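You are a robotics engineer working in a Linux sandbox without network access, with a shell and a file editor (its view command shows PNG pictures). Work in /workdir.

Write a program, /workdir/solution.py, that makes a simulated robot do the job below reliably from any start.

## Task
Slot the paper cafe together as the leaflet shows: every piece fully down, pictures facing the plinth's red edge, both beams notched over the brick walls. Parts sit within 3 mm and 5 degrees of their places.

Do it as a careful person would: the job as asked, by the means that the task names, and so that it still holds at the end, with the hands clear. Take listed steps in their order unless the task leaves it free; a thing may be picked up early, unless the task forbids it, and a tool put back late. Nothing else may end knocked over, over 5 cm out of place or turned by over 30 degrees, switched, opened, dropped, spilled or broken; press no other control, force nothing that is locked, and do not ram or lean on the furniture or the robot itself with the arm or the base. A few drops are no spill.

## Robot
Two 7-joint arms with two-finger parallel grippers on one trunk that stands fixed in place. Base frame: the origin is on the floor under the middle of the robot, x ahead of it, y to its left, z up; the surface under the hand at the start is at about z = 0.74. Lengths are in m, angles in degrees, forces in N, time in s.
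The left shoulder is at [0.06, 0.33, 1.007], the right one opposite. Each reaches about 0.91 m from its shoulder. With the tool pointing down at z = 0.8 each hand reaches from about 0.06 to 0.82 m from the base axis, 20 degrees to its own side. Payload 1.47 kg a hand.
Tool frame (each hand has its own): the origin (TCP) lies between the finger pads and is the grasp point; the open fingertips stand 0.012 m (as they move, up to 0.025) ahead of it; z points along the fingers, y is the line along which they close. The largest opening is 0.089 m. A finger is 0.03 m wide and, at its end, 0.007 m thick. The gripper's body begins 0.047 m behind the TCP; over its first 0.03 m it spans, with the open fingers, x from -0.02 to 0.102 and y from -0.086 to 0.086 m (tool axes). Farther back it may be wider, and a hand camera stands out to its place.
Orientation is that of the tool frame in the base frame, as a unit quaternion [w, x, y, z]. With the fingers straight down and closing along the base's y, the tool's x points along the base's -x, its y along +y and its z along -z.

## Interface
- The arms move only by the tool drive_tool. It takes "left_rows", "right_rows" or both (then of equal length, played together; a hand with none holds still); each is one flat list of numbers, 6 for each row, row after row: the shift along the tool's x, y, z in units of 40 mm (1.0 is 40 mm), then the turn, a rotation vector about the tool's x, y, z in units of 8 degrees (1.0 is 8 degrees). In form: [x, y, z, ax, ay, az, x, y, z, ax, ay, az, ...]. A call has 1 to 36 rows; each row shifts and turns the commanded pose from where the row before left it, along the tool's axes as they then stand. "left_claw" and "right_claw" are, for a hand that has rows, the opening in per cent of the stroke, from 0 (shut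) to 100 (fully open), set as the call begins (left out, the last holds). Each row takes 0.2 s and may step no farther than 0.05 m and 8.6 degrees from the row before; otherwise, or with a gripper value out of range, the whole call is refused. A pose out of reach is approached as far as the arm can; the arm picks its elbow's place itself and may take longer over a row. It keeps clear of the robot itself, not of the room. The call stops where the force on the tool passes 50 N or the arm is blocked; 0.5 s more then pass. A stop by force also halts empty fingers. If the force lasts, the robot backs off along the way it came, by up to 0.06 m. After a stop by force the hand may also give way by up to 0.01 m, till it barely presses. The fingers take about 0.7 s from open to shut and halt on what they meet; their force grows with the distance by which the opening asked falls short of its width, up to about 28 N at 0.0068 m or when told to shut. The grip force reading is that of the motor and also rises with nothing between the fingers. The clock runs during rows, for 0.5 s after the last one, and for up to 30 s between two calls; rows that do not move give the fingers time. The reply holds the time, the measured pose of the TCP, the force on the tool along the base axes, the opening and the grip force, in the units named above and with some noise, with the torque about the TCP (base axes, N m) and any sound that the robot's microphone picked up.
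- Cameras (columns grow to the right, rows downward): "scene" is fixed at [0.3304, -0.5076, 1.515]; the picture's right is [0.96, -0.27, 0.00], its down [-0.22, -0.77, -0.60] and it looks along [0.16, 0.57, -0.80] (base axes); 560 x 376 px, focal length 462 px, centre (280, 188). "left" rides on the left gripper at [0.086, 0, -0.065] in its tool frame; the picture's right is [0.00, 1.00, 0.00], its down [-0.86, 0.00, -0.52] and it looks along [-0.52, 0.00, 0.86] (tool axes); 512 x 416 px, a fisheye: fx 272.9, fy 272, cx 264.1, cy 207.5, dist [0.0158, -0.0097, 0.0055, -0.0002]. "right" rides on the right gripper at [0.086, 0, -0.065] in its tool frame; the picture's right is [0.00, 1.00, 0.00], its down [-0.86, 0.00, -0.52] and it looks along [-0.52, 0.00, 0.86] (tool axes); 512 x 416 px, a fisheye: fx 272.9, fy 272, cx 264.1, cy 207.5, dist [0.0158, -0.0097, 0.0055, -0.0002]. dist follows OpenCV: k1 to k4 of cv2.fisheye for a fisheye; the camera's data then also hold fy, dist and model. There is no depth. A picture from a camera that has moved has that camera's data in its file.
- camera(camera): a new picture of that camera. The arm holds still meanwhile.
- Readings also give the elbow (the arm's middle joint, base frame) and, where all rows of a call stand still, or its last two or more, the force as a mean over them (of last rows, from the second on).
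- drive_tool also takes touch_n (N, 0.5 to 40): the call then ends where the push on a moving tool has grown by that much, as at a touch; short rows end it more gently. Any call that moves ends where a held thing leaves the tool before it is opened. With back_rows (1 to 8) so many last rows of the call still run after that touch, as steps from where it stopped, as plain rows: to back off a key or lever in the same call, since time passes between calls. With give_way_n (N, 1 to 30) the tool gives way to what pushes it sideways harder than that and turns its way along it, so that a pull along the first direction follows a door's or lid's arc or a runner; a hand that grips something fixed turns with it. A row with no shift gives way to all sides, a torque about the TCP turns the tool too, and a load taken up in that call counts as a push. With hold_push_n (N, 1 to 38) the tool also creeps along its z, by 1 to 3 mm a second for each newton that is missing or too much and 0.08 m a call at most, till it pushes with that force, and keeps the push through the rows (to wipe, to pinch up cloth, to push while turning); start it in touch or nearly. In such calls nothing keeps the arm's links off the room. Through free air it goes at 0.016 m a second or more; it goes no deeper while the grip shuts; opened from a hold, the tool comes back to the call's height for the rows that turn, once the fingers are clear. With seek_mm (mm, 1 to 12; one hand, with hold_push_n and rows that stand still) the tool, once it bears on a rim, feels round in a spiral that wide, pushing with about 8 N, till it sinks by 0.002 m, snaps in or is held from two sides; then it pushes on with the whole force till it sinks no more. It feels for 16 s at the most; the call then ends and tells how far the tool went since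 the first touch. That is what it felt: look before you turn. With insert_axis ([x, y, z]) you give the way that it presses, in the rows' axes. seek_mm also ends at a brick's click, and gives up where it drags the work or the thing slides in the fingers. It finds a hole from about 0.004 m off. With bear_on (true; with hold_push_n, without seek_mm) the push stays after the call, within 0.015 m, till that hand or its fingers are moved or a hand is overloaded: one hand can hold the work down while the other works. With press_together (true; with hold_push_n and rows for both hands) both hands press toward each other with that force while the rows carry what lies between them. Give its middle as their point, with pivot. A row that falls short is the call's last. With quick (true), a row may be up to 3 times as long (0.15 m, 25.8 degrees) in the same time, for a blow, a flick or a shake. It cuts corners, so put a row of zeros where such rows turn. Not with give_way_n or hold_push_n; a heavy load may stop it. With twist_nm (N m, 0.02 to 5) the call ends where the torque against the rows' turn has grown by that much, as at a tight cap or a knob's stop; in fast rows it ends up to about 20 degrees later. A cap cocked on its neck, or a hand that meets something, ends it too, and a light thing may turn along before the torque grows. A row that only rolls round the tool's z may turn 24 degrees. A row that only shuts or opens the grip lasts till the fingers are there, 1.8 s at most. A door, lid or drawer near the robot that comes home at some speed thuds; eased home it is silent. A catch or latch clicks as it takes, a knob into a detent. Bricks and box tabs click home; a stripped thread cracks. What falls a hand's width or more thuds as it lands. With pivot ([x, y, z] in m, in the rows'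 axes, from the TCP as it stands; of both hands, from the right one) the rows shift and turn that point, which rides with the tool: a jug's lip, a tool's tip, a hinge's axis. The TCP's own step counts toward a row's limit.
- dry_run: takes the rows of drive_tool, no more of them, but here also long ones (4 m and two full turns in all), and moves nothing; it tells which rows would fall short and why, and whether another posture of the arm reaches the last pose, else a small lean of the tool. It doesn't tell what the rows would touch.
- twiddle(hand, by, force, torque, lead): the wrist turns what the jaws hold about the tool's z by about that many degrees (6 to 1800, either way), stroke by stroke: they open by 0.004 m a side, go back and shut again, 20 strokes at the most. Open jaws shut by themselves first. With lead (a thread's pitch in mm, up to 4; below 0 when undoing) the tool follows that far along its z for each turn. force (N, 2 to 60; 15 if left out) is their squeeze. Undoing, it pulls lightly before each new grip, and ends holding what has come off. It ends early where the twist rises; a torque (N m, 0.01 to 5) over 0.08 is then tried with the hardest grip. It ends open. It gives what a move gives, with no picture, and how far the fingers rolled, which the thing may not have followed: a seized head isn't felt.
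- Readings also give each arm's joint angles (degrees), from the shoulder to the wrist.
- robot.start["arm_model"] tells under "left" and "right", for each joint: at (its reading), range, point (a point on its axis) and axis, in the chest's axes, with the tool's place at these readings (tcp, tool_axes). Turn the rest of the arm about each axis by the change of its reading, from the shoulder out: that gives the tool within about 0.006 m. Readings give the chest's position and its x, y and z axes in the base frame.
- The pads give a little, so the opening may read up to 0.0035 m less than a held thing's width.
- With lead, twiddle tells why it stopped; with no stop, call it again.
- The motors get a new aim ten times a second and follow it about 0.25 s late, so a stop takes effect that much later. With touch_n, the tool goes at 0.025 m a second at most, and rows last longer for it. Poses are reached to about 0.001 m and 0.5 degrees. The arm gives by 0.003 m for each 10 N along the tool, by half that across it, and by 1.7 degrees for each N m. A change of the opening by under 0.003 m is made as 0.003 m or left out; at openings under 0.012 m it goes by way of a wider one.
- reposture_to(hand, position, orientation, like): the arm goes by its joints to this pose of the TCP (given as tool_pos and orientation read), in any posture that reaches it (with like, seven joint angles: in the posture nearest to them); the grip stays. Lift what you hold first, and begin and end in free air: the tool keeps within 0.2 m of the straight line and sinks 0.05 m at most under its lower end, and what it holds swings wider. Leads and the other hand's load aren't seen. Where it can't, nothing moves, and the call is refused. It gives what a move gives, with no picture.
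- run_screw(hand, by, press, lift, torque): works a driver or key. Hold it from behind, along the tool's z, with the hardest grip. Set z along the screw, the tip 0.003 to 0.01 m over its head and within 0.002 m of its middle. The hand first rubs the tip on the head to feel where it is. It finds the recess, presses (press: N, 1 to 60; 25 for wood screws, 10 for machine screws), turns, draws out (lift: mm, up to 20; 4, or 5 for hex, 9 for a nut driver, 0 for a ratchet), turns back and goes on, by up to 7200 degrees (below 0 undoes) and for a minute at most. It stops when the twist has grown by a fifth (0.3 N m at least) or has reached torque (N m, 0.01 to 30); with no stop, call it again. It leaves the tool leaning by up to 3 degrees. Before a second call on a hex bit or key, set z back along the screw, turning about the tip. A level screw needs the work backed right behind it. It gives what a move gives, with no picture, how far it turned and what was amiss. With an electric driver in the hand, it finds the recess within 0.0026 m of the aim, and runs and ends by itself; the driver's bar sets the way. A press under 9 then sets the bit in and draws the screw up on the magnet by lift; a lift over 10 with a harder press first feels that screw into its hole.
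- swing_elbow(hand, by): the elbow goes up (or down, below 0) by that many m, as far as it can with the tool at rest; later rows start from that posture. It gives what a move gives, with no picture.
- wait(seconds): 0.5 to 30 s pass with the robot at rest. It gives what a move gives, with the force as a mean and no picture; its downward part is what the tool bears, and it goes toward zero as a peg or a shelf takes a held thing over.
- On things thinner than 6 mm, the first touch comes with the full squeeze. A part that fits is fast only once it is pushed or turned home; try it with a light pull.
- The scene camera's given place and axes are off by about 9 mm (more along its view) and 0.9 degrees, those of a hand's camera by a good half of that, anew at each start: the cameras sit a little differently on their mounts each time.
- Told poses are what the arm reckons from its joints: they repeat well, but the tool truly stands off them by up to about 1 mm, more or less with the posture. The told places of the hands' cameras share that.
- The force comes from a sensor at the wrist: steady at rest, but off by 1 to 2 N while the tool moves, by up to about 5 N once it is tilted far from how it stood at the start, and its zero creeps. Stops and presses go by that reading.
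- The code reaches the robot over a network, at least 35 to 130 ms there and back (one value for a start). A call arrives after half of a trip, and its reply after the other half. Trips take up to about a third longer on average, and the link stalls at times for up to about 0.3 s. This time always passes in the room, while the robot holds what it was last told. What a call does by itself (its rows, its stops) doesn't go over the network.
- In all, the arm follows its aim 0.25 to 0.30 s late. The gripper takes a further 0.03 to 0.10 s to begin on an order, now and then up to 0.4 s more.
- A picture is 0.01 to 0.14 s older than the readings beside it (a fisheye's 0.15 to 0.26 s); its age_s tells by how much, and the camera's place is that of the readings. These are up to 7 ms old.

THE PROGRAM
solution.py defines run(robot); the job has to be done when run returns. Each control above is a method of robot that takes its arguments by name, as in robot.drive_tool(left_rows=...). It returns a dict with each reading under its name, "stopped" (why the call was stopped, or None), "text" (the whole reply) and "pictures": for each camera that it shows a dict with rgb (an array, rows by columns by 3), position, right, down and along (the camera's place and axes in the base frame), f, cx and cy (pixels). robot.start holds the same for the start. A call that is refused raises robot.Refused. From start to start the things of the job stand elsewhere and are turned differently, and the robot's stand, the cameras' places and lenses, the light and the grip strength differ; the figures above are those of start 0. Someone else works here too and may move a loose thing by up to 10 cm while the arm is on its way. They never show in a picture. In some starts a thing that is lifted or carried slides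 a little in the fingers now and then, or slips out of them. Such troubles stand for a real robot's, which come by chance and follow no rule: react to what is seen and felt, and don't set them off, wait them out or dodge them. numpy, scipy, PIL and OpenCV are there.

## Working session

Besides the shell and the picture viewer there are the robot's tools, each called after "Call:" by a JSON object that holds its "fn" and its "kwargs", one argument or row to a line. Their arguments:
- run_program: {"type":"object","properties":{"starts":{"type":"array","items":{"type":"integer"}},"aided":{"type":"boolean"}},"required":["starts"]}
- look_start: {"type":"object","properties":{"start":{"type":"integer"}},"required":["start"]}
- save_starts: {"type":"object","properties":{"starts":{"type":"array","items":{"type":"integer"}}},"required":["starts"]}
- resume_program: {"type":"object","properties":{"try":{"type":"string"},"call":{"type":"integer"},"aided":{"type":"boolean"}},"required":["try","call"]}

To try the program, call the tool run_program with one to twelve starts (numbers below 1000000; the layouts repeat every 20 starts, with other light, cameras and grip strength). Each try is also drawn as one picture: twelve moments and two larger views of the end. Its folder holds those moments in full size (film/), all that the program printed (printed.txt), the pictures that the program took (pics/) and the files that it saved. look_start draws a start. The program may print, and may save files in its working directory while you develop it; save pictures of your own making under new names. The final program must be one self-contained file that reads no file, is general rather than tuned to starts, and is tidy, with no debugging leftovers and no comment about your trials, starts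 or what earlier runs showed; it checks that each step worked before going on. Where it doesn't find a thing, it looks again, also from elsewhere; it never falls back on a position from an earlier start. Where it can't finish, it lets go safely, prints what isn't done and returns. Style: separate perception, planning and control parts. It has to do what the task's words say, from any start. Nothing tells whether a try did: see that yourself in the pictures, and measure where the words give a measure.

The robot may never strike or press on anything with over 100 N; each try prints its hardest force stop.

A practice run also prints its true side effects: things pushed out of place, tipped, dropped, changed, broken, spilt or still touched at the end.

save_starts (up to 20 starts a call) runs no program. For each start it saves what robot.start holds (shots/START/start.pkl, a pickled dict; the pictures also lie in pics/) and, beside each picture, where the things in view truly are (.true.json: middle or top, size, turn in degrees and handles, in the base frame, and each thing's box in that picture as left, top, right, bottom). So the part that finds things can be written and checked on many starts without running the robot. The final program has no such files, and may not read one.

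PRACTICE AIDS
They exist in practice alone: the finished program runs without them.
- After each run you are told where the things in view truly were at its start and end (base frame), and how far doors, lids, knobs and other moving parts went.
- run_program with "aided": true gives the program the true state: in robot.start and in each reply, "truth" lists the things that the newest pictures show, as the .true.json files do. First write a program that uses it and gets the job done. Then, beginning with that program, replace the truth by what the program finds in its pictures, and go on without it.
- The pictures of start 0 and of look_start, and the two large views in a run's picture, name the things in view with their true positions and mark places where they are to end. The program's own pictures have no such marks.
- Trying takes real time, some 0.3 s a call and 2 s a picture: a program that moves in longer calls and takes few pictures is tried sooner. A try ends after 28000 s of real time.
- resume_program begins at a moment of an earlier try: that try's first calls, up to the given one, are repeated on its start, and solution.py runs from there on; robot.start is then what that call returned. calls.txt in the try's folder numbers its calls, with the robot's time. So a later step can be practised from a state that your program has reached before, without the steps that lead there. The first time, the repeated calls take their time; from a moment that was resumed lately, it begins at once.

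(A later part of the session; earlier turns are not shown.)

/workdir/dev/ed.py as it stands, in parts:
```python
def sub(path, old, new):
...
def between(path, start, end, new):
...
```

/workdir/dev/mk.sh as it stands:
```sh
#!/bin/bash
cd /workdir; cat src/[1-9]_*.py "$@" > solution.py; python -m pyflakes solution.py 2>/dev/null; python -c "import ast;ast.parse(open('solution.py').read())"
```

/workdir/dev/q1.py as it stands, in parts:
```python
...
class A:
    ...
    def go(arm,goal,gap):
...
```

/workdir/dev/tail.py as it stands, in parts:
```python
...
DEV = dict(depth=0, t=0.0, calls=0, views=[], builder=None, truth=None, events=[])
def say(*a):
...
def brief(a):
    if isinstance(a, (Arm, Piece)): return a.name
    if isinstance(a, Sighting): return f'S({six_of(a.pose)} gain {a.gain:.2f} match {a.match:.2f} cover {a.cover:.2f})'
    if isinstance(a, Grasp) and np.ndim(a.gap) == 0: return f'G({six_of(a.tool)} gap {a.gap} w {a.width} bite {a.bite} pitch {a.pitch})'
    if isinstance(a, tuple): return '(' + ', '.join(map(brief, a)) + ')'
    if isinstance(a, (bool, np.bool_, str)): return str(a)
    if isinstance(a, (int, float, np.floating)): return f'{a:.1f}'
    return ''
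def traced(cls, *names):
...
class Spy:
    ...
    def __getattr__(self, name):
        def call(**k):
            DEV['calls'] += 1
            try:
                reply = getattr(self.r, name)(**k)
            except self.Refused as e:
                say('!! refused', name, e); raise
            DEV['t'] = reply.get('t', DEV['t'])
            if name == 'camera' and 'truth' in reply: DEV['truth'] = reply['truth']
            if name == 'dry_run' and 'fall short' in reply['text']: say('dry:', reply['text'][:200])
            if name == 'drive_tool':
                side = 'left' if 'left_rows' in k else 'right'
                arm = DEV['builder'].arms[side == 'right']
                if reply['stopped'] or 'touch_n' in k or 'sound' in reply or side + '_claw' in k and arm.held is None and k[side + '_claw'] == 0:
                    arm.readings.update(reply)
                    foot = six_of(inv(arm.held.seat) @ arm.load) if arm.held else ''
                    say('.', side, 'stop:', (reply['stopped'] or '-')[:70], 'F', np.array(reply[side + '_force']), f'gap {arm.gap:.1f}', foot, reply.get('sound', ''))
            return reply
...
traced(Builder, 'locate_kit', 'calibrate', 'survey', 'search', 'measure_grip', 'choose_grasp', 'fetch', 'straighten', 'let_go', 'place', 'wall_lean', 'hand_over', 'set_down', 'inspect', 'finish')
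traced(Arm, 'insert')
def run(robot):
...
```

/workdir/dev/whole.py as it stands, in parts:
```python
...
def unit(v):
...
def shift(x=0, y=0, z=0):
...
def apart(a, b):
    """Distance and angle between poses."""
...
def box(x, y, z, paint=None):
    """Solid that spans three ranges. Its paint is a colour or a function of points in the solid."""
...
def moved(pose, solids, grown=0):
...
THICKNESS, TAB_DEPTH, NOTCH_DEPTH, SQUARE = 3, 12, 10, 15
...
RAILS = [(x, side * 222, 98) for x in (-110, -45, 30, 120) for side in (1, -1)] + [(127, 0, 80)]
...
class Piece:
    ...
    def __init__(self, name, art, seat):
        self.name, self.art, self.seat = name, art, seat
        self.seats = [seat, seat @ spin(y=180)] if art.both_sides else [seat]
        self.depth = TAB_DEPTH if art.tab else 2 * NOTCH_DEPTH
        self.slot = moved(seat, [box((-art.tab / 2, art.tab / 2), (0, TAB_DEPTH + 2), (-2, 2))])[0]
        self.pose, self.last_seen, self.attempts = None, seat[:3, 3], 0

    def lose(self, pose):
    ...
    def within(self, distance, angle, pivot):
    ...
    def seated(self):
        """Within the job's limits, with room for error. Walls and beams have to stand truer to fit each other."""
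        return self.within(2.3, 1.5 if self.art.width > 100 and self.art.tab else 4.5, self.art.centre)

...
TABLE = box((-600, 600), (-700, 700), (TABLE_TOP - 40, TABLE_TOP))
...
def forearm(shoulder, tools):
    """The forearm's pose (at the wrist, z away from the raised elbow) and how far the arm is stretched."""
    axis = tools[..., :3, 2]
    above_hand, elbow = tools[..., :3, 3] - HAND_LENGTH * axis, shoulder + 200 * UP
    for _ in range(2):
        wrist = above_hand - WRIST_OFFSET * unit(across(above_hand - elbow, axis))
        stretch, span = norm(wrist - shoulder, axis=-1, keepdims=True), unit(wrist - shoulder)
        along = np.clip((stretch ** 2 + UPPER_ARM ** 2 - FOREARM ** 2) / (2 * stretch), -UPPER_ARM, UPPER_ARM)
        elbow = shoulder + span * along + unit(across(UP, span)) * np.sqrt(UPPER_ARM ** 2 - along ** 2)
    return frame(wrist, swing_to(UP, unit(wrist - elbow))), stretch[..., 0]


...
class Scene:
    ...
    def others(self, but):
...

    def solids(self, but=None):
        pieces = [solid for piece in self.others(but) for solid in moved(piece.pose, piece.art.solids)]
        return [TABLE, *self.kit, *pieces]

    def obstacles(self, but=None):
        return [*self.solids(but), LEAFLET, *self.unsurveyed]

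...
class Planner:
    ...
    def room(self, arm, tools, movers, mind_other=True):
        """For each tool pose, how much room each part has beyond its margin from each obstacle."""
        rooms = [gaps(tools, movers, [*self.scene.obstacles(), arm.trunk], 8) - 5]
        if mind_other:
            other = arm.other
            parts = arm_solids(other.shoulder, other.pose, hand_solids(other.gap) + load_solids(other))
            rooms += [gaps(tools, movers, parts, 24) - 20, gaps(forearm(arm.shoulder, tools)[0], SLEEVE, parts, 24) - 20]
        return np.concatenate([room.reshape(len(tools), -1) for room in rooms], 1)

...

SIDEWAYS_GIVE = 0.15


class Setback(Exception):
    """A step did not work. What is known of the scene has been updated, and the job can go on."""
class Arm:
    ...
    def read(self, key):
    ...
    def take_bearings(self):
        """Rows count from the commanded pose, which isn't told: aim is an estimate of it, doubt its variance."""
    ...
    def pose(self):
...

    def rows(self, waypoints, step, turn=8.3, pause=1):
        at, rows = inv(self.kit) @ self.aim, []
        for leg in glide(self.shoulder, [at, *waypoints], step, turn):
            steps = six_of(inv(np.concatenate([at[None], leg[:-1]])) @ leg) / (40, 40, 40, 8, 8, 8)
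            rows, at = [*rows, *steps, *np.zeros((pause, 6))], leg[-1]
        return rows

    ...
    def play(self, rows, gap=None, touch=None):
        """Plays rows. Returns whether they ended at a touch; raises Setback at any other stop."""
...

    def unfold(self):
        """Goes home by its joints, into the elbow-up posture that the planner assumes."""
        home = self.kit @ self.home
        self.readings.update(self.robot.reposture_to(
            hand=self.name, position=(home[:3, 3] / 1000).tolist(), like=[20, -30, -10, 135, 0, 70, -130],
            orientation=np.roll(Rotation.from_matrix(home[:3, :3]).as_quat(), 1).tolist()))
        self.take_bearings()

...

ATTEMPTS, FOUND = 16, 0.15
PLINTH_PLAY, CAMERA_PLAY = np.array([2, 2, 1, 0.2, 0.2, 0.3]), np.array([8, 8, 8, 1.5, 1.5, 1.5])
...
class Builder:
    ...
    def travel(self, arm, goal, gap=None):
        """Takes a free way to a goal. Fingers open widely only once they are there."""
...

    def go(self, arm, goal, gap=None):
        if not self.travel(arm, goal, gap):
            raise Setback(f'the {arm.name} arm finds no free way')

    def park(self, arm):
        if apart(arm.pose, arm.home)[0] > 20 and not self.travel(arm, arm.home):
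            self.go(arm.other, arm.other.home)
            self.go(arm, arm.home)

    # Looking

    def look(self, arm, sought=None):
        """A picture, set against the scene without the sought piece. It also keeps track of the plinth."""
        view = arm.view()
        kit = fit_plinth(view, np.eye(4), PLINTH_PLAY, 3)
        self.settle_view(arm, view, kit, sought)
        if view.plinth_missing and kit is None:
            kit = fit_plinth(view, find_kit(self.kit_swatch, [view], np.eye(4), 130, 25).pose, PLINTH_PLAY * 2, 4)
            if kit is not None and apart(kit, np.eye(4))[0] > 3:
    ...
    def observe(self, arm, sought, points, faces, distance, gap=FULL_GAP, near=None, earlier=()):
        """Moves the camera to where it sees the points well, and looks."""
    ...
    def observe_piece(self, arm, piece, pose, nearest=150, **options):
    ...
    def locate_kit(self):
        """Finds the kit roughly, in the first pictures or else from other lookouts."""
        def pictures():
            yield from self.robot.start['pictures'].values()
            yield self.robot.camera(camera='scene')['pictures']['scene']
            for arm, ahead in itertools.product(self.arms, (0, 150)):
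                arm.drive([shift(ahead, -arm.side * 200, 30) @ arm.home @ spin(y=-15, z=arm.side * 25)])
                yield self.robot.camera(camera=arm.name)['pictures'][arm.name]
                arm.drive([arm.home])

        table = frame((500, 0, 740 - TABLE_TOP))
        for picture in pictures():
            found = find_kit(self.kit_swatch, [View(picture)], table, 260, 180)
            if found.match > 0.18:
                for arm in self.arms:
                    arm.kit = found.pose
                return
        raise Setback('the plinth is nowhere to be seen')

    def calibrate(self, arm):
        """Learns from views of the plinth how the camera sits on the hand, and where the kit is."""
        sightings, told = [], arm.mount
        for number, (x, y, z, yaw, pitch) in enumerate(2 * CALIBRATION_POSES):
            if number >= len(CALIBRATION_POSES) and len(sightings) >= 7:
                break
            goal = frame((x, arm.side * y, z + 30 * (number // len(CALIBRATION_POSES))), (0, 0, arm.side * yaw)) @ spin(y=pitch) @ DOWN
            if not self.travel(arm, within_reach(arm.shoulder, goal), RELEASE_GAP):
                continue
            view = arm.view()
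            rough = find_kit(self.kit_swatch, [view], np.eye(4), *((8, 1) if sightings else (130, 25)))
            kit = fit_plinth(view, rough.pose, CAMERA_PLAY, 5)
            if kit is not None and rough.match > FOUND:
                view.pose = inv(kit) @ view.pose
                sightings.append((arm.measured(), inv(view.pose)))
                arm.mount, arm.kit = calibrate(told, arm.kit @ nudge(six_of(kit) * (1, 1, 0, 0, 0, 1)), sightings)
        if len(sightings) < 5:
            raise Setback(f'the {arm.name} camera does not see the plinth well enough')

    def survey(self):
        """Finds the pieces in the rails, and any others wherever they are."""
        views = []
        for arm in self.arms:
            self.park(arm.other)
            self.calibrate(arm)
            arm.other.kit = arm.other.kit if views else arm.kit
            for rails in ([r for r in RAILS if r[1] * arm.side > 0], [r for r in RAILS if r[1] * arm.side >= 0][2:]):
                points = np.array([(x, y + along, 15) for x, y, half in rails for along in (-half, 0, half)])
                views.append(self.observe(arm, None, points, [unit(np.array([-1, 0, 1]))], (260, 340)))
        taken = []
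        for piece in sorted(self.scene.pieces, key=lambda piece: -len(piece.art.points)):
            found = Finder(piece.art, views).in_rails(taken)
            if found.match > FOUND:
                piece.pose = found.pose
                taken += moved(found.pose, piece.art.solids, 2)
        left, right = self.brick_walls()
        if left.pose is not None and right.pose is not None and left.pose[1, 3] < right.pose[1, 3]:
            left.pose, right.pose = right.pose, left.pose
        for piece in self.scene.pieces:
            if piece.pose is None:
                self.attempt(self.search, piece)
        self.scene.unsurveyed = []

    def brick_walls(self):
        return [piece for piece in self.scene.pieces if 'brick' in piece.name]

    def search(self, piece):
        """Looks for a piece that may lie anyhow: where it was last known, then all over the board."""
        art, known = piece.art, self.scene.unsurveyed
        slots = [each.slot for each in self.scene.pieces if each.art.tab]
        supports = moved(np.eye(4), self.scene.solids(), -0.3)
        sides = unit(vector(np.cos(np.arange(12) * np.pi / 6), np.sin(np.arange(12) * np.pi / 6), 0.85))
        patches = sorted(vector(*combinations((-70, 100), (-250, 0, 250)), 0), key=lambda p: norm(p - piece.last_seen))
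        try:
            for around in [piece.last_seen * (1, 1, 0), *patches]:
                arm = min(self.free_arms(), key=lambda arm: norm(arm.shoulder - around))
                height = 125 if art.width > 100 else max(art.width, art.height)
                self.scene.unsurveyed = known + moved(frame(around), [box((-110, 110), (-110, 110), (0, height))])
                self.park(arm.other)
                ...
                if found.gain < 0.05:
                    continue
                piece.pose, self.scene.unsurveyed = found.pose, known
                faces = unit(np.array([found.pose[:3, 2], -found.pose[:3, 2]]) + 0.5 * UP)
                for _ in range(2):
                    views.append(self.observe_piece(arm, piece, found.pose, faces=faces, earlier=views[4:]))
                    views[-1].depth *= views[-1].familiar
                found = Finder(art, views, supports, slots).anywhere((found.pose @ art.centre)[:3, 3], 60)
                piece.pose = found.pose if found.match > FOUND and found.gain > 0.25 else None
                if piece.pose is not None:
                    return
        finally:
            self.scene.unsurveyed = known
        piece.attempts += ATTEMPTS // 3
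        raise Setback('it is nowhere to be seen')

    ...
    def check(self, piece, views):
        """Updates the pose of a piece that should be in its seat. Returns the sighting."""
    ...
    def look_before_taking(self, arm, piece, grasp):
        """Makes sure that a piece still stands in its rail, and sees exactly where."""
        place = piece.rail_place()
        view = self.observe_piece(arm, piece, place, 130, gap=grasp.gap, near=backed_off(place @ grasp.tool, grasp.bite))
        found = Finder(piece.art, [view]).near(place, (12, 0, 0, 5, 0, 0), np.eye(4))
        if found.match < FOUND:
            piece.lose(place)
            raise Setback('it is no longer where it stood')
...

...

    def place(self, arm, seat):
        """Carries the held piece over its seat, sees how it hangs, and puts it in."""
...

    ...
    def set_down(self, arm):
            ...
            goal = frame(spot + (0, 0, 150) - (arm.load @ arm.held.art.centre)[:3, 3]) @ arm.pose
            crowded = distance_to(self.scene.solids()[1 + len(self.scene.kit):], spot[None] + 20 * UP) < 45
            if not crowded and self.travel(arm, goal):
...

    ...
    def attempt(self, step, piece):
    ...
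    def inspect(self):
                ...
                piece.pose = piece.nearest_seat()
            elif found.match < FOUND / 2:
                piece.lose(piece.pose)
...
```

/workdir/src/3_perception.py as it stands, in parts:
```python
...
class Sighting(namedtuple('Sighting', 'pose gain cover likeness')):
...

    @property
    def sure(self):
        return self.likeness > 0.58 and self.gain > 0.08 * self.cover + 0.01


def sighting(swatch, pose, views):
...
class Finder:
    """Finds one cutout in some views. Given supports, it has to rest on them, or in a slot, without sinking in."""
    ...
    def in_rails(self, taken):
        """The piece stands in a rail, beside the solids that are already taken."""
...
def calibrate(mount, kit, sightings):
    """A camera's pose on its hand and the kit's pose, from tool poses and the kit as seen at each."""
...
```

```bash
cd /workdir/dev && python - <<'EOF'
from ed import *
sub(3,'''    @property
    def sure(self):
        return self.likeness > 0.58 and self.gain > 0.08 * self.cover + 0.01''','''    def sure(self, least_cover=0.12):
        return self.likeness > 0.58 and self.gain > 0.08 * self.cover and self.cover > least_cover''')
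sub(6,'ATTEMPTS, FOUND = 16, 0.15','ATTEMPTS = 16')
sub(6,'if found.match > 0.18:','if found.sure(0):')
sub(6,'rough.match > FOUND','rough.sure(0)')
between(6,'    def survey(self):','    def brick_walls','''    def survey(self):
        """Finds the pieces in the rails, and any others wherever they are."""
        for arm in self.arms:
            self.park(arm.other)
            self.calibrate(arm)
            arm.other.kit = arm.other.kit if arm.side < 0 else arm.kit
        views = []
        for _ in range(2):
            for arm in self.arms[::-1]:
                self.park(arm.other)
                for ahead in (False, True):
                    rails = [(x, y, half) for x, y, half in RAILS if y * arm.side >= 0 and (x > 0) == ahead]
                    points = np.array([(x, y + along, 5) for x, y, half in rails for along in (-half, 0, half)])
                    views.append(self.observe(arm, None, points, [FRONT], (220, 300), earlier=views[-4:-3]))
            if self.identify(views):
                break
            for piece in self.scene.pieces:
                piece.pose = None
        else:
            self.identify(views)
        for piece in self.scene.pieces:
            if piece.pose is None:
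                self.attempt(self.search, piece)
        self.scene.unsurveyed = []

    def identify(self, views):
        """Tells which piece stands where in the rails. Returns whether all are there."""
        taken = []
        for piece in sorted(self.scene.pieces, key=lambda piece: -len(piece.art.points)):
            found = Finder(piece.art, views).in_rails(taken)
            if found.sure():
                piece.pose = found.pose
                taken += moved(found.pose, piece.art.solids, 2)
        left, right = self.brick_walls()
        if left.pose is not None and right.pose is not None and left.pose[1, 3] < right.pose[1, 3]:
            left.pose, right.pose = right.pose, left.pose
        return all(piece.pose is not None for piece in self.scene.pieces)

''')
sub(6,'ATTEMPTS = 16\n','ATTEMPTS, FRONT = 16, unit(np.array([-1, 0, 0.5]))\n')
sub(6,'if found.match > FOUND and found.gain > 0.25 else None','if found.sure(0.6) else None')
sub(6,'''            if found.match > FOUND:
                arm.grip''','''            if found.sure():
                arm.grip''')
sub(6,'''        if found.match > FOUND:
            piece.pose = found.pose
        return found''','''        if found.sure():
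            piece.pose = found.pose
        return found''')
sub(6,'''        if found.match < FOUND:
            piece.lose(place)''','''        if not found.sure():
            piece.lose(place)''')
between(6,'        for _ in range(2):\n            views.append(self.observe_piece(observer','    def place(','''        while len(views) < 3:
            views.append(self.observe_piece(observer, piece, seat, 170, earlier=views))
            sure = self.check(piece, views).sure()
            if sure and (len(views) > 1 or piece.seated() and not piece.bears_beams):
                return
        piece.lose(seat)
        raise Setback('it is not in its seat')

''')
sub(6,'elif found.match < FOUND / 2:','elif found.likeness < 0.45:')
sub(2,"        return self.within(2.3, 1.5 if self.art.width > 100 and self.art.tab else 4.5, self.art.centre)",
      "        return self.within(2.3, 1.5 if self.is_wall else 4.5, self.art.centre)")
sub(2,'''"""Within the job's limits, with room for error. Walls and beams have to stand truer to fit each other."""''',
      '''"""Within the job's limits, with room for error. Walls have to stand truer, for the beams to fit."""''')
sub(2,"        self.depth = TAB_DEPTH if art.tab else 2 * NOTCH_DEPTH\n","        self.depth, self.is_wall = TAB_DEPTH if art.tab else 2 * NOTCH_DEPTH, 'wall' in name\n")
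sub(6,'not piece.bears_beams','not piece.is_wall')
between(6,'    def go(self','    # Looking','''    def go(self, arm, goal, gap=None):
        if not self.travel(arm, goal, gap):
            self.park(arm)
            if not self.travel(arm, goal, gap):
                raise Setback(f'the {arm.name} arm finds no free way')

    def park(self, arm, make_room=True):
        """Takes an arm home, and unwinds it if its joints have drifted."""
        if apart(arm.pose, arm.home)[0] > 20 and not self.travel(arm, arm.home):
            if make_room:
                self.park(arm.other, False)
            if not self.travel(arm, arm.home):
                arm.rise()
                arm.unfold()
        if arm.wound_up():
            arm.unfold()

''')
sub(5,'''    def unfold(self):''','''    def wound_up(self):
        return (abs(self.read('joint angles') - POSTURE)[[0, 2, 4]] > 50).any()

    def rise(self):
        """Goes straight up until it is clear of all that stands on the table."""
        self.play(self.rows([shift(z=max(CLEAR_HEIGHT - self.pose[2, 3], 0)) @ self.pose], 15))
        self.take_bearings()
        if self.pose[2, 3] < CLEAR_HEIGHT - 40:
            raise Setback(f'the {self.name} arm cannot rise')

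    def unfold(self):''')
sub(5,'like=[20, -30, -10, 135, 0, 70, -130]','like=POSTURE')
sub(5,'SIDEWAYS_GIVE = 0.15\n','SIDEWAYS_GIVE, CLEAR_HEIGHT = 0.15, 230\nPOSTURE = [0, -30, 0, 135, 0, 70, -130]\n')
between(5,'    @property\n    def trunk','    def rows','''    @property
    def columns(self):
        return moved(inv(self.kit) @ self.chest, [box((-20, 140), (250 * side, 410 * side), (-300, 100)) for side in (1, -1)])

''')
sub(4,'arm.trunk]','*arm.columns]')
sub('/workdir/dev/tail.py',"gain {a.gain:.2f} match {a.match:.2f} cover {a.cover:.2f}","gain {a.gain:.2f} like {a.likeness:.2f} cover {a.cover:.2f}")
sub('/workdir/dev/tail.py',"traced(Arm, 'insert')","traced(Arm, 'insert', 'unfold', 'rise')\nafter(Builder, 'park', lambda s, r, arm, *a: say('parked', arm.name, arm.read('joint angles').round()))")
sub('/workdir/dev/tail.py',"            DEV['calls'] += 1\n","            DEV['calls'] += 1\n            if DEV['calls'] > DEV.get('limit', 900): raise RuntimeError('too many calls')\n")
EOF
grep -n "FOUND\|\.match" ../src/*.py; cat q1.py
```

```text
../src/3_perception.py:301:        scores = cv2.matchTemplate(lookup(grey, view.pixels(carry(to_camera, patch + corner))),
from lib import *
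import json
class A:
    def __init__(s,side,K):
        s.side=side; s.name='left' if side>0 else 'right'; s.shoulder=carry(inv(K),[(60,330*side,1007)])[0]; s.home=inv(K)@frame((330,300*side,1030),(0,0,30*side))@DOWN
        s.pose=s.home; s.gap=89; s.held=None; s.trunk=moved(inv(K),[box((-200,130),(-450,450),(0,1100))])[0]
        s.mount=frame((86,0,-64),Rotation.from_matrix(np.array([[0,1,0],[-.856,0,-.517],[-.517,0,.856]]).T).as_rotvec(degrees=True))
def setup(i):
    t=[t for t in json.load(open(f'shots/{i}/pics/000_scene.true.json'))['things'] if 'plinth' in t['name']][0]
    K=frame(np.multiply(t['centre'],1000)+(0,0,8)); sc=Scene(); sc.unsurveyed=[]
    P={p.name:p for p in sc.pieces}
    for k,n in KEY.items(): P[n].pose=shift(*RAILAT[k],-16)@STANDING
    L,R=A(1,K),A(-1,K); L.other=R; R.other=L
    return K,sc,P,L,R
def desc(g): return 'w%d bite %d pitch %d at %s ang %d'%(g.width,g.bite,g.pitch,(g.grip@shift(z=fingertip(g.width)))[:2,3].round(),np.degrees(np.arctan2(-g.grip[0,2],-g.grip[1,2])))
if __name__=='__main__':
  sets=None
  for i in map(int,sys.argv[1:]):
    K,sc,P,L,R=setup(i); pl=Planner(sc); print('start',i,K[:3,3])
    def go(arm,goal,gap):
        w=next(pl.routes(arm,goal,gap),None); note=''
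        if w is None:
            w2=next(pl.routes(arm.other,arm.other.home,arm.other.gap),None); note='park' if w2 else 'NOPARK'; arm.other.pose=arm.other.home
            w=next(pl.routes(arm,goal,gap),None)
        arm.pose=goal; arm.gap=gap
        return note+('%d/%d'%(len(w),max(x[2,3] for x in w)-goal[2,3]) if w else 'NONE')
    for p in sc.pieces:
        t=time.time(); arm,g=pl.grasp([L,R],p,p.pose); t1=time.time()-t
        tool=p.pose@g.tool; pre=backed_off(tool,g.bite); pts=carry(p.pose,p.art.rough.points[::3])
        vp=pl.viewpoints(arm,pts,[p.pose[:3,2]],(130,220),g.gap,pre,but=p)
        log=[go(arm,vp[0],g.gap) if len(vp) else 'NOVIEW',go(arm,pre,g.gap)]
        arm.pose=shift(z=LIFT)@tool; arm.held=p; arm.grip=g.grip; arm.gap=3; p.pose=None
        c,seat=pl.seating(arm,p,g.grip[None]); hov=shift(z=p.depth+HOVER)@seat[0]
        log.append(go(arm,hov@g.grip,3))
        o=arm.other; vp2=pl.viewpoints(o,carry(hov,p.art.rough.points[::3]),[hov[:3,2],-hov[:3,2]][:1+p.art.both_sides],(170,280),89)
        log.append(go(o,vp2[0],89) if len(vp2) else 'NOVIEW'); cam=(o.pose@o.mount)[:3,3]-hov[:3,3]
        arm.held=None; p.pose=seat[0]; arm.gap=12; arm.pose=backed_off(seat[0]@g.grip,g.bite)
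        print('%-17s'%p.name,arm.name[0],desc(g),log,'cam',cam.round(),'%.1f %.1fs'%(t1,time.time()-t))
```

```bash
cd /workdir/dev && python - <<'EOF'
from ed import *
between(6,'        views = []\n        for _ in range(2):\n            for arm in self.arms[::-1]','    def brick_walls','''        views = []
        while len(views) < 8 and self.scene.missing():
            for arm in self.arms[::-1]:
                self.park(arm.other)
                for ahead in (True, False):
                    rails = [(x, y, half) for x, y, half in RAILS if y * arm.side >= 0 and (x > 0) == ahead]
                    points = np.array([(x, y + along, 5) for x, y, half in rails for along in (-half, 0, half)])
                    views.append(self.observe(arm, None, points, [FRONT], (220, 300), earlier=views[:-3]))
            self.identify(views)
        for piece in self.scene.missing():
            self.attempt(self.search, piece)
        self.scene.unsurveyed = []

    def identify(self, views):
        """Tells which piece stands where in the rails, the largest first."""
        for piece in sorted(self.scene.missing(), key=lambda piece: -len(piece.art.points)):
            found = Finder(piece.art, views).in_rails(moved(np.eye(4), self.scene.piece_solids(), 2))
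            if found.sure():
                piece.pose = found.pose
        left, right = self.brick_walls()
        if left.pose is not None and right.pose is not None and left.pose[1, 3] < right.pose[1, 3]:
            left.pose, right.pose = right.pose, left.pose

''')
between(4,'    def solids(self, but=None)','    def obstacles','''    def missing(self):
        return [piece for piece in self.pieces if piece.pose is None]

    def piece_solids(self, but=None):
        return [solid for piece in self.others(but) for solid in moved(piece.pose, piece.art.solids)]

    def solids(self, but=None):
        return [TABLE, *self.kit, *self.piece_solids(but)]

''')
sub(6,'self.scene.solids()[1 + len(self.scene.kit):]','self.scene.piece_solids()')
EOF
cd .. && dev/mk.sh dev/tail.py
```

```text
(no output)
```

Call:
{"fn": "run_program", "kwargs": {
  "starts": [0],
  "aided": true
}}

```text
start 0: the program ran to its end; ended at 1532 s after 900 calls; force stops 0; side effects: cs side0 is still touched; picture: runs/014_start0/film.png
truly, at the start (base frame, m): espresso machine cutout middle [0.45, -0.115, 0.787], turned -90.0 degrees; dresser cutout middle [0.45, -0.205, 0.79], turned -90.0 degrees; counter cutout middle [0.45, 0.315, 0.781], turned -90.0 degrees; pot plant cutout middle [0.45, 0.22, 0.783], turned -90.0 degrees; red chair cutout middle [0.375, -0.105, 0.778], turned -90.0 degrees; round table cutout middle [0.375, 0.35, 0.776], turned -90.0 degrees; blue chair cutout middle [0.375, 0.22, 0.778], turned -90.0 degrees; flower box cutout middle [0.375, -0.21, 0.771], turned -90.0 degrees; chalkboard cutout middle [0.375, 0.282, 0.775], turned -90.0 degrees; striped wall cutout middle [0.547, 0.06, 0.807], turned -90.0 degrees; brick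 wall cutout middle [0.54, 0.282, 0.807], turned -90.0 degrees; brick wall cutout middle [0.54, -0.162, 0.807], turned -90.0 degrees; bunting beam cutout middle [0.31, 0.282, 0.764], turned -90.0 degrees; awning beam cutout middle [0.31, -0.162, 0.77], turned -90.0 degrees; chequered plinth middle [0.42, 0.06, 0.759], turned -90.0 degrees; blue project board middle [0.425, 0.06, 0.751], turned -90.0 degrees
truly, at the end (base frame, m): espresso machine cutout middle [0.473, 0.069, 0.792], turned -92.0 degrees; dresser cutout middle [0.471, -0.001, 0.795], turned -92.0 degrees; counter cutout middle [0.446, 0.053, 0.785], turned -92.0 degrees; pot plant cutout middle [0.444, -0.018, 0.788], turned -92.0 degrees; red chair cutout middle [0.42, -0.165, 0.778], turned -92.0 degrees; round table cutout middle [0.417, 0.033, 0.78], turned -92.0 degrees; blue chair cutout middle [0.416, -0.003, 0.783], turned -92.0 degrees; flower box cutout middle [0.384, -0.234, 0.771], turned -92.0 degrees; chalkboard cutout middle [0.397, 0.216, 0.765], turned 89.0 degrees; striped wall cutout middle [0.498, 0.032, 0.811], turned -92.0 degrees; brick wall cutout middle [0.436, 0.113, 0.855], turned 178.0 degrees; brick wall cutout middle [0.553, -0.191, 0.807], turned -92.0 degrees; bunting beam cutout middle [0.333, 0.256, 0.764], turned -92.0 degrees; awning beam cutout middle [0.321, -0.184, 0.77], turned -92.0 degrees; chequered plinth middle [0.436, 0.034, 0.759], turned -92.0 degrees; blue project board middle [0.442, 0.035, 0.751], turned -92.0 degrees
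 left brick wall centre [122.3 221.8  40. ] yaw -90.0 tilt 2.4  TRUE [129. 216.  40.] yaw -92.0 tilt 2 | [ 117. -225.   40.] yaw -92.0 tilt 2
1510.7 #888    > choose_grasp  left brick wall
1510.7 #888    < choose_grasp (left, G([  -0.    98.6    0.    -0.  -127.3  127.3] gap 18 w 3 bite 37 pitch 0)) cpu 0.1
1520.7 #891    . left stop: - F [-0.9  0.4  0.8] gap 17.6  
1522.3 #892    . left stop: - F [-0.1  0.3  0.8] gap 2.7  
1524.1 #893  > place  left
1524.1 #893    parked right [  38.  -56.  -30.  141.  -24.   90. -130.]
1527.3 #895    > measure_grip  left
1527.3 #896      view left plinth [1.51, 1.48, 1.32, -0.06, -0.02, 0.31]
1530.1 #899      view right plinth [0.43, 0.15, -0.35, 0.01, -0.01, -0.02]
1530.1 #899      near S([ -1.8  78.4  32.4  -0.1 127.1 126.9] gain 0.16 like 0.72 cover 0.43)
1530.1 #899      = left brick wall centre [-2.1 78.5 88.4] yaw 179.7 tilt 0.4  TRUE [ 1. 79. 88.] yaw 178.0 tilt 0 | [ 117. -225.   40.] yaw -92.0 tilt 2
1530.1 #899      grip [  -1.    96.9    0.5   -0.1  127.2 -127.2]
1531.5 #900    > insert left
Traceback (most recent call last):
  File "solution.py", line 1813, in run
    builder.build()
    ~~~~~~~~~~~~~^^
  File "solution.py", line 1693, in build
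    self.attempt(self.advance, piece)
    ~~~~~~~~~~~~^^^^^^^^^^^^^^^^^^^^^
  File "solution.py", line 1663, in attempt
    step(piece)
    ~~~~^^^^^^^
  File "solution.py", line 1650, in advance
    self.place(holder, seat)
    ~~~~~~~~~~^^^^^^^^^^^^^^
  File "solution.py", line 1744, in g
    r = f(self, *a, **k)
  File "solution.py", line 1584, in place
    if not arm.insert(aim):
           ~~~~~~~~~~^^^^^
  File "solution.py", line 1744, in g
    r = f(self, *a, **k)
  File "solution.py", line 1252, in insert
    self.drive([above, inside, beyond], (5, 1.3, 2), touch=4.5, pressing=True)
    ~~~~~~~~~~^^^^^^^^^^^^^^^^^^^^^^^^^^^^^^^^^^^^^^^^^^^^^^^^^^^^^^^^^^^^^^^^
  File "solution.py", line 1182, in drive
    if self.play(self.rows(waypoints, step, pause=0 if touch else 1), gap, touch):
       ~~~~~~~~~^^^^^^^^^^^^^^^^^^^^^^^^^^^^^^^^^^^^^^^^^^^^^^^^^^^^^^^^^^^^^^^^^
  File "solution.py", line 1164, in play
    reply = self.robot.drive_tool(**options)
  File "solution.py", line 1757, in call
    if DEV['calls'] > DEV.get('limit', 900): raise RuntimeError('too many calls')
                                             ^^^^^^^^^^^^^^^^^^^^^^^^^^^^^^^^^^^^
RuntimeError: too many calls

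cpu 370.302372366 calls 901 attempts [2, 2, 2, 2, 4, 5, 16, 16, 16, 5, 4, 0, 0, 0]
```

```bash
cd /workdir; grep -v "view .* plinth\|> choose_grasp" runs/014_start0/printed.txt | cut -c1-220 | head -210
```

```text
   0.0 #0    > unfold right
   2.8 #1    > unfold left
   9.2 #2    > locate_kit 
   9.2 #2    > survey 
   9.2 #2      parked right [  14.  -48.  -16.  142.  -12.   84. -145.]
   9.2 #2      > calibrate  left
  27.9 #26       kit [419.8  59.9 768.    0.    0.   -0. ] mount [ 85.1   1.8 -59.4 -24.3 -23.8  87.6]
  33.6 #28     parked left [  39.  -56.  -30.  141.  -24.   91. -129.]
  33.6 #28     > calibrate  right
  53.9 #52       kit [419.9  60.7 767.    0.    0.    0.1] mount [ 90.3  -7.  -61.1 -24.9 -24.3  87.5]
  53.9 #52     parked left [  39.  -56.  -30.  141.  -25.   91. -130.]
  68.9 #61     parked right [   1.  -46.   -7.  142.   -5.   83. -154.]
  75.1 #68     in_rails S([127.    0.1 -16.   69.5 -69.5 -69.1] gain 0.23 like 0.90 cover 0.84)
  75.1 #68     in_rails S([120.  222.2 -16.   69.1  69.1  69.4] gain 0.33 like 0.80 cover 0.72)
  75.1 #68     in_rails S([ 120.  -222.   -16.    69.4  -69.4  -69.2] gain 0.15 like 0.76 cover 0.36)
  75.1 #68     in_rails S([-110.  -221.8  -16.    69.3  -69.3  -69.3] gain 0.16 like 0.89 cover 0.41)
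  75.1 #68     in_rails S([-110.   222.2  -16.    68.6   68.6   69.7] gain 0.03 like 0.71 cover 0.29)
  75.1 #68     in_rails S([  30.  -265.3  -16.    69.2  -69.2  -69.4] gain 0.08 like 0.76 cover 0.26)
  75.1 #68     in_rails S([ 30.  255.2 -16.   68.9 -68.9 -69.5] gain 0.34 like 0.90 cover 0.67)
  75.1 #68     in_rails S([  30.  -175.1  -16.    69.3  -69.3  -69.2] gain 0.21 like 0.77 cover 0.69)
  75.1 #68     in_rails S([ 30.  160.2 -16.   69.3 -69.3 -69.3] gain 0.43 like 0.92 cover 0.89)
  75.1 #68     in_rails S([-45.  290.3 -16.   69.2 -69.2 -69.3] gain 0.07 like 0.85 cover 0.48)
  75.1 #68     in_rails S([ -45.  -257.5  -16.    62.2   62.2   73.6] gain -0.00 like 0.74 cover 0.00)
  75.1 #68     in_rails S([-45.  222.5 -16.   69.4 -69.4 -69.2] gain 0.15 like 0.79 cover 0.63)
  75.1 #68     in_rails S([-45.  160.1 -16.   69.1 -69.1 -69.4] gain 0.14 like 0.78 cover 0.68)
  75.1 #68     in_rails S([ -45.  -164.9  -16.    68.7  -68.7  -69.7] gain 0.15 like 0.71 cover 0.82)
  82.0 #70     parked left [  39.  -56.  -30.  141.  -24.   91. -130.]
  90.8 #78     parked right [   6.  -46.  -10.  142.   -8.   84. -150.]
 102.3 #85     in_rails S([ -45.  -269.7  -16.    69.4  -69.4  -69.2] gain 0.02 like 0.67 cover 0.38)
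 102.3 #85     > search  flower box
 102.3 #85       parked right [   6.  -46.  -10.  142.   -8.   84. -150.]
 120.8 #97       anywhere S([  37.5  172.3   32.4  -33.6 -129.2   86.1] gain -0.16 like -0.00 cover 0.19)
 120.8 #97       parked right [   6.  -46.  -10.  142.   -8.   84. -150.]
 142.5 #109      anywhere S([ -39.4  -40.2   40.3  -41.6  123.4 -101.1] gain -0.35 like 0.61 cover 0.93)
 142.5 #109      parked right [   6.  -46.  -10.  142.   -8.   84. -150.]
 164.9 #121      anywhere S([136.8  46.7  66.4  70.9 -79.5 -53.7] gain 0.19 like 0.63 cover 0.59)
 176.1 #127      anywhere S([137.9  33.3  59.3  80.1 -78.6 -61.6] gain 0.80 like 0.68 cover 2.30)
 176.1 #127      = flower box centre [133.1  33.2  78.7] yaw -89.0 tilt 14.0  TRUE [ -45. -270.    4.] yaw -90.0 tilt 0
 176.1 #127    = espresso machine centre [  30.  -175.1   20. ] yaw -90.0 tilt 0.1  TRUE [  30. -175.   20.] yaw -90.0 tilt 0
 176.1 #127    = dresser centre [  30.1 -265.3   23.5] yaw -90.0 tilt 0.2  TRUE [  30. -265.   23.] yaw -90.0 tilt 0
 176.1 #127    = pot plant centre [ 30.  160.2  16.5] yaw -90.0 tilt 0.0  TRUE [ 30. 160.  16.] yaw -90.0 tilt 0
 176.1 #127    = counter centre [ 30.3 255.2  13.5] yaw -90.0 tilt 0.5  TRUE [ 30. 255.  14.] yaw -90.0 tilt 0
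 176.1 #127    = blue chair centre [-44.9 160.1  11. ] yaw -90.0 tilt 0.2  TRUE [-45. 160.  11.] yaw -90.0 tilt 0
 176.1 #127    = round table centre [-45.  290.3   8.7] yaw -90.0 tilt 0.1  TRUE [-45. 290.   9.] yaw -90.0 tilt 0
 176.1 #127    = red chair centre [ -44.6 -164.9   11. ] yaw -90.0 tilt 0.9  TRUE [ -45. -165.   11.] yaw -90.0 tilt 0
 176.1 #127    = flower box centre [133.1  33.2  78.7] yaw -89.0 tilt 14.0  TRUE [ -45. -270.    4.] yaw -90.0 tilt 0
 176.1 #127    = chalkboard centre [-45.1 222.5   8.2] yaw -90.0 tilt 0.1  TRUE [-45. 222.   8.] yaw -90.0 tilt 0
 176.1 #127    = striped wall centre [126.7   0.1  40. ] yaw -90.0 tilt 0.3  TRUE [127.   0.  40.] yaw -90.0 tilt 0
 176.1 #127    = left brick wall centre [119.8 222.2  40. ] yaw 90.0 tilt 0.2  TRUE [120. 222.  40.] yaw -90.0 tilt 0 | [ 120. -222.   40.] yaw -90.0 tilt 0
 176.1 #127    = right brick wall centre [ 119.8 -222.    40. ] yaw -90.0 tilt 0.2  TRUE [120. 222.  40.] yaw -90.0 tilt 0 | [ 120. -222.   40.] yaw -90.0 tilt 0
 176.1 #127    = bunting beam centre [-110.2  222.2   -2.5] yaw 90.0 tilt 0.9  TRUE [-110.  222.   -3.] yaw -90.0 tilt 0
 176.1 #127    = awning beam centre [-110.  -221.8    3. ] yaw -90.0 tilt 0.0  TRUE [-110. -222.    3.] yaw -90.0 tilt 0
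 176.1 #127  > fetch  espresso machine
 176.1 #127    < choose_grasp (right, G([-0.  58.6  0.  90.   0.  -0. ] gap 18 w 3 bite 37 pitch 0)) cpu 0.6
 186.7 #129    > unfold left
 190.9 #130    parked left [  14.  -48.  -16.  142.  -12.   84. -145.]
 195.5 #133    near S([  30.  -174.8  -16.    69.3  -69.3  -69.3] gain 0.46 like 0.88 cover 1.34)
 195.5 #133    = espresso machine centre [  30.  -174.8   20. ] yaw -90.0 tilt 0.0  TRUE [  30. -175.   20.] yaw -90.0 tilt 0
 195.5 #133    < choose_grasp (right, G([-0.  58.6  0.  90.   0.  -0. ] gap 18 w 3 bite 37 pitch 0)) cpu 0.1
 209.1 #137    . right stop: - F [-0.3 -0.1  0.5] gap 17.6  
 210.6 #138    . right stop: - F [-0.7 -0.1  0.6] gap 3.2  
 212.6 #139  > place  right
 212.6 #139    parked left [  15.  -48.  -16.  142.  -12.   85. -145.]
 216.2 #141    > measure_grip  right
 218.5 #145      near S([ 35.   35.2  32.   69.1 -69.4 -68.6] gain 0.03 like 0.81 cover 0.21)
 218.5 #145      = espresso machine centre [34.9 35.6 68. ] yaw -89.7 tilt 0.6  TRUE [35. 35. 68.] yaw -89.0 tilt 0
 218.5 #145      grip [-0.2 58.6 -0.2 90.  -0.4 -0.4]
 219.9 #146    > insert right
 224.3 #147      . right stop: stopped in row 18 (right hand): the force on the tool changed by as mu F [-0.3  0.1  0.5] gap 3.2 [-0.4  0.8  0.2 -0.3 -0.1 -0.1] 
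 224.3 #147    < insert True cpu 0.0
 224.3 #147    > let_go  right
 231.1 #154      near S([ 36.   36.1 -11.5  68.8 -68.7 -69.7] gain 0.07 like 0.89 cover 0.50)
 231.1 #154      check S([ 36.   36.1 -11.5  68.8 -68.7 -69.7] gain 0.07 like 0.89 cover 0.50)
 231.1 #154      = espresso machine centre [36.5 36.  24.5] yaw -90.0 tilt 0.8  TRUE [36. 36. 25.] yaw -90.0 tilt 0
 231.1 #154  > fetch  dresser
 231.1 #154    < choose_grasp (right, G([-0.  65.6  0.  90.   0.  -0. ] gap 18 w 3 bite 37 pitch 0)) cpu 0.8
 234.5 #156    parked left [  15.  -48.  -16.  142.  -12.   84. -145.]
 237.3 #159    near S([  30.  -264.9  -16.    69.5  -69.5  -69.2] gain 0.35 like 0.85 cover 1.14)
 237.3 #159    = dresser centre [  30.  -264.9   23.5] yaw -90.0 tilt 0.0  TRUE [  30. -265.   23.] yaw -90.0 tilt 0
 237.3 #159    < choose_grasp (right, G([-0.  65.6  0.  90.   0.  -0. ] gap 18 w 3 bite 37 pitch 0)) cpu 0.1
 243.5 #162    . right stop: - F [-0.2  0.1  0.4] gap 18.0  
 245.3 #163    . right stop: - F [0.2 0.1 0.4] gap 2.7  
 247.0 #164  > place  right
 247.0 #164    parked left [  15.  -48.  -16.  142.  -12.   84. -145.]
 250.7 #166    > measure_grip  right
 253.6 #170      near S([ 36.3 -34.9  30.4  69.2 -69.5 -68.9] gain 0.03 like 0.91 cover 0.22)
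 253.6 #170      = dresser centre [ 36.2 -34.7  69.9] yaw -89.9 tilt 0.4  TRUE [ 36. -35.  70.] yaw -90.0 tilt 0
 253.6 #170      grip [-0.1 67.2 -0.1 90.  -0.3 -0.3]
 255.0 #171    > insert right
 259.4 #172      . right stop: stopped in row 18 (right hand): the force on the tool changed by as mu F [-0.3  0.1  0.6] gap 2.7 [ 0.2  0.1  0.  -0.3  0.1  0.3] 
 259.4 #172    < insert True cpu 0.0
 259.4 #172    > let_go  right
 266.1 #179      near S([ 36.  -33.7 -12.7  67.8 -68.  -70.1] gain 0.13 like 0.88 cover 0.63)
 266.1 #179      check S([ 36.  -33.7 -12.7  67.8 -68.  -70.1] gain 0.13 like 0.88 cover 0.63)
 266.1 #179      = dresser centre [ 37.3 -33.7  26.8] yaw -90.0 tilt 1.9  TRUE [ 35. -34.  28.] yaw -90.0 tilt 1
 266.1 #179  > fetch  pot plant
 266.1 #179    < choose_grasp (left, G([  -0.    59.6    0.    -0.  -127.3  127.3] gap 18 w 3 bite 29 pitch 0)) cpu 0.4
 275.6 #182    > unfold right
 277.3 #183    parked right [  15.  -48.  -16.  142.  -12.   84. -145.]
 287.0 #187    near S([ 30.  160.3 -16.   69.2 -69.2 -69.4] gain 0.59 like 0.91 cover 1.13)
 287.0 #187    = pot plant centre [ 30.  160.3  16.5] yaw -90.0 tilt 0.0  TRUE [ 30. 160.  16.] yaw -90.0 tilt 0
 287.0 #187    < choose_grasp (left, G([  -0.    59.6    0.    -0.  -127.3  127.3] gap 18 w 3 bite 29 pitch 0)) cpu 0.1
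 293.0 #190    . left stop: - F [0.  0.5 0.1] gap 18.4  
 294.8 #191    . left stop: - F [0.6 0.5 0.3] gap 2.7  
 296.5 #192  > place  left
 296.5 #192    parked right [  15.  -48.  -16.  142.  -12.   85. -145.]
 300.2 #194    > measure_grip  left
 305.1 #199      near S([  9.2 -52.6  32.1  68.4 -70.4 -68.1] gain 0.04 like 0.89 cover 0.19)
 305.1 #199      = pot plant centre [  8.9 -51.7  64.6] yaw -90.2 tilt 1.6  TRUE [  8. -52.  64.] yaw -90.0 tilt 0
 305.1 #199      grip [   0.7   58.6    0.    -1.8 -126.5  126.5]
 306.5 #200    > insert left
 310.6 #201      . left stop: stopped in row 18 (left hand): the force on the tool changed by as muc F [0.4 0.1 0.3] gap 2.7 [ 0.   1.5  0.5 -0.3 -0.2  0.1] 
 310.6 #201    < insert True cpu 0.0
 310.6 #201    > let_go  left
 316.2 #206      near S([  9.1 -51.5 -10.7  72.8 -70.9 -68.9] gain 0.15 like 0.92 cover 0.42)
 316.2 #206      check S([  9.1 -51.5 -10.7  72.8 -70.9 -68.9] gain 0.15 like 0.92 cover 0.42)
 316.2 #206      = pot plant centre [  7.2 -52.4  21.8] yaw -90.0 tilt 3.6  TRUE [  9. -52.  21.] yaw -90.0 tilt 0
 316.2 #206  > fetch  counter
 316.2 #206    < choose_grasp (left, G([ 0.  59.1 -0.  90.   0.  -0. ] gap 18 w 3 bite 21 pitch 0)) cpu 0.8
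 319.9 #208    parked right [  16.  -48.  -17.  142.  -12.   85. -144.]
 325.9 #211    near S([ 30.  253.8 -16.   69.2 -69.2 -69.4] gain 0.52 like 0.90 cover 0.87)
 325.9 #211    = counter centre [ 30.  253.8  13.5] yaw -90.0 tilt 0.0  TRUE [ 31. 255.  14.] yaw -90.0 tilt 0
 325.9 #211    < choose_grasp (left, G([ 0.  59.1 -0.  90.   0.  -0. ] gap 18 w 3 bite 21 pitch 0)) cpu 0.2
 330.7 #214    . left stop: - F [-0.2  0.5  0.2] gap 18.0  
 332.5 #215    . left stop: - F [0.5 0.8 0. ] gap 2.7  
 334.3 #216  > place  left
 334.3 #216    parked right [  16.  -48.  -17.  142.  -13.   85. -144.]
 337.9 #218    > measure_grip  left
 341.8 #222      near S([  9.4  22.1  32.   69.5 -69.  -69.4] gain 0.11 like 0.92 cover 0.38)
 341.8 #222      = counter centre [ 9.5 21.9 61.5] yaw -89.9 tilt 0.3  TRUE [10. 21. 61.] yaw -90.0 tilt 0
 341.8 #222      grip [ 1.8 59.7  0.  90.1  0.1  0.1]
 343.1 #223    > insert left
 346.3 #224      . left stop: stopped in row 13 (left hand): the force on the tool changed by as muc F [-0.1  0.1  0.3] gap 2.7 [ 0.2 10.2 -0.5  0.1  0.2  0.4] 
 350.6 #226      . left stop: stopped in row 13 (left hand): the force on the tool changed by as muc F [0.  0.3 0.5] gap 2.7 [ 0.2  1.3 -0.  -0.1  0.1 -0.1] 
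 350.6 #226    < insert True cpu 0.0
 350.6 #226    > let_go  left
 356.1 #231      near S([  8.9  20.5 -12.4  65.3 -65.2 -71.8] gain 0.09 like 0.92 cover 0.37)
 356.1 #231      check S([  8.9  20.5 -12.4  65.3 -65.2 -71.8] gain 0.09 like 0.92 cover 0.37)
 356.1 #231      = counter centre [11.7 20.5 17. ] yaw -90.0 tilt 5.4  TRUE [10. 20. 18.] yaw -90.0 tilt 3
 361.2 #234      near S([  9.   19.3 -11.2  67.4 -67.4 -70.4] gain 0.31 like 0.92 cover 0.95)
 361.2 #234      check S([  9.   19.3 -11.2  67.4 -67.4 -70.4] gain 0.31 like 0.92 cover 0.95)
 361.2 #234      = counter centre [10.3 19.4 18.2] yaw -90.0 tilt 2.5  TRUE [10. 20. 18.] yaw -90.0 tilt 3
 361.2 #234  > fetch  blue chair
 361.2 #234    < choose_grasp (left, G([-0.  52.6  0.  90.   0.  -0. ] gap 18 w 3 bite 25 pitch 0)) cpu 0.3
 367.0 #236    parked right [  37.  -55.  -29.  142.  -23.   90. -131.]
 370.4 #239    near S([-45.  160.7 -16.   68.5 -68.5 -69.8] gain 0.50 like 0.91 cover 1.02)
 370.4 #239    = blue chair centre [-45.  160.7  11. ] yaw -90.0 tilt 0.0  TRUE [-44. 160.  11.] yaw -90.0 tilt 0
 370.4 #239    < choose_grasp (left, G([-0.  52.6  0.  90.   0.  -0. ] gap 18 w 3 bite 25 pitch 0)) cpu 0.1
 376.4 #242    . left stop: - F [-0.4  0.1  0.5] gap 18.0  
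 377.9 #243    . left stop: - F [-0.1  0.1  0.4] gap 2.7  
 379.7 #244  > place  left
 379.7 #244    parked right [  37.  -55.  -29.  142.  -23.   90. -131.]
 383.2 #246    > measure_grip  left
 386.4 #250      near S([-18.9 -36.   33.6  69.2 -69.5 -69.5] gain 0.05 like 0.88 cover 0.20)
 386.4 #250      = blue chair centre [-18.9 -36.   60.6] yaw -90.2 tilt 0.0  TRUE [-19. -37.  58.] yaw -90.0 tilt 1
 386.4 #250      grip [ 0.8 50.   0.1 90.  -0.3 -0.3]
 387.8 #251    > insert left
 392.0 #252      . left stop: stopped in row 18 (left hand): the force on the tool changed by as muc F [-0.5  0.5  0.7] gap 2.7 [-0.7  2.6 -0.2  0.   0.2  0. ] 
 393.6 #253      . left stop: stopped in row 5 (left hand): the force on the tool changed by as much F [-0.5  0.4  0.9] gap 2.7 [-0.7  2.6 -0.3  0.   0.2  0. ] 
 393.6 #253    < insert False cpu 0.0
blue chair: it does not go in
 395.4 #254  > hand_over  left
 398.0 #256    parked right [  36.  -54.  -29.  141.  -23.   90. -132.]
 398.0 #256    > set_down  left
 401.1 #257      . left stop: stopped in row 12 (left hand): the force on the tool changed by as muc F [-0.2  0.7  1.2] gap 2.7 [-0.3  2.8  0.3 -0.1 -0.2  0.1] 
blue chair: the hands cannot meet
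 404.5 #259  > search  blue chair
 404.5 #259    parked right [  36.  -54.  -29.  141.  -23.   90. -132.]
 423.4 #272    anywhere S([-19.4 -37.1 -11.2  69.4 -68.5 -69. ] gain 0.15 like 0.65 cover 0.99)
 445.3 #279    anywhere S([-19.5 -37.4 -11.   68.9 -69.  -69.2] gain 1.11 like 0.78 cover 3.16)
 445.3 #279    = blue chair centre [-19.3 -37.3  16. ] yaw -89.9 tilt 0.4  TRUE [-19. -37.  16.] yaw -90.0 tilt 0
 445.3 #279  > fetch  round table
 445.3 #279    < choose_grasp (left, G([ 2.8 41.6  0.  89.8 -7.9 -7.9] gap 18 w 3 bite 33 pitch 0)) cpu 0.4
 445.3 #279    parked right [  36.  -54.  -29.  141.  -23.   90. -132.]
 456.2 #282    near S([-45.  290.5 -16.   65.2 -65.2 -71.8] gain 0.44 like 0.78 cover 1.16)
 456.2 #282    = round table centre [-42.6 290.5   8.6] yaw -90.0 tilt 5.5  TRUE [-45. 291.   9.] yaw -90.0 tilt 0
 456.2 #282    < choose_grasp (left, G([-0.  44.1  0.  90.   0.  -0. ] gap 18 w 3 bite 29 pitch 0)) cpu 0.1
 461.1 #285    . left stop: - F [-0.1 -0.4  0.2] gap 17.6  
 462.7 #286    . left stop: - F [-2.4  0.7  0.2] gap 3.6  
 464.4 #287  > place  left
 464.4 #287    parked right [  36.  -54.  -29.  141.  -23.   90. -132.]
 468.5 #289    > measure_grip  left
round table: the board has been moved
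 468.5 #290  > place  left
 468.5 #290    parked right [  36.  -54.  -29.  141.  -23.   90. -132.]
 470.6 #292    > measure_grip  left
 474.0 #296      near S([-18.5  -1.4  32.   69.6 -69.1 -69.7] gain 0.02 like 0.92 cover 0.12)
round table: the right camera finds no place to look from
 474.0 #296  > place  left
 475.5 #298    > measure_grip  left
 475.5 #300      near S([-18.5  -1.6  33.1  68.4 -69.8 -68.4] gain 0.01 like 0.88 cover 0.12)
round table: the right camera finds no place to look from
 475.5 #300  > place  left
 477.5 #302    > measure_grip  left
 477.5 #304      near S([-18.5  -1.6  33.   68.7 -69.7 -68.7] gain 0.01 like 0.89 cover 0.12)
 477.5 #304      = round table centre [-18.5  -1.2  57.7] yaw -90.0 tilt 0.8  TRUE [-19.  -1.  58.] yaw -92.0 tilt 0
 477.5 #304      grip [ 0.6 43.3 -0.  90.  -0.8 -0.8]
 479.5 #305    > insert left
 483.7 #306      . left stop: stopped in row 18 (left hand): the force on the tool changed by as muc F [-0.2  0.4  1.1] gap 2.7 [ 0.1  0.9 -0.4  0.1  0.   0.4] 
 483.7 #306    < insert True cpu 0.0
 483.7 #306    > let_go  left
 489.2 #311      near S([-19.   -1.7 -10.5  71.  -71.  -68.2] gain 0.10 like 0.92 cover 0.42)
 489.2 #311      check S([-19.   -1.7 -10.5  71.  -71.  -68.2] gain 0.10 like 0.92 cover 0.42)
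 489.2 #311      = round table centre [-20.   -1.8  14.2] yaw -90.0 tilt 2.3  TRUE [-19.  -1.  13.] yaw -91.0 tilt 0
 489.2 #311  > fetch  red chair
 489.2 #311    < choose_grasp (right, G([  -0.    44.6    0.    -0.  -127.3  127.3] gap 18 w 3 bite 33 pitch 0)) cpu 0.3
 494.2 #313    parked left [   8.  -47.  -12.  143.   -9.   84. -149.]
 497.1 #316    near S([ -45.  -164.3  -16.    68.3  -68.3  -69.9] gain 0.52 like 0.89 cover 1.02)
 497.1 #316    = red chair centre [ -45.  -164.3   11. ] yaw -90.0 tilt 0.0  TRUE [ -49. -163.   11.] yaw -92.0 tilt 0
 497.1 #316    < choose_grasp (right, G([  -0.    44.6    0.    -0.  -127.3  127.3] gap 18 w 3 bite 33 pitch 0)) cpu 0.1
```

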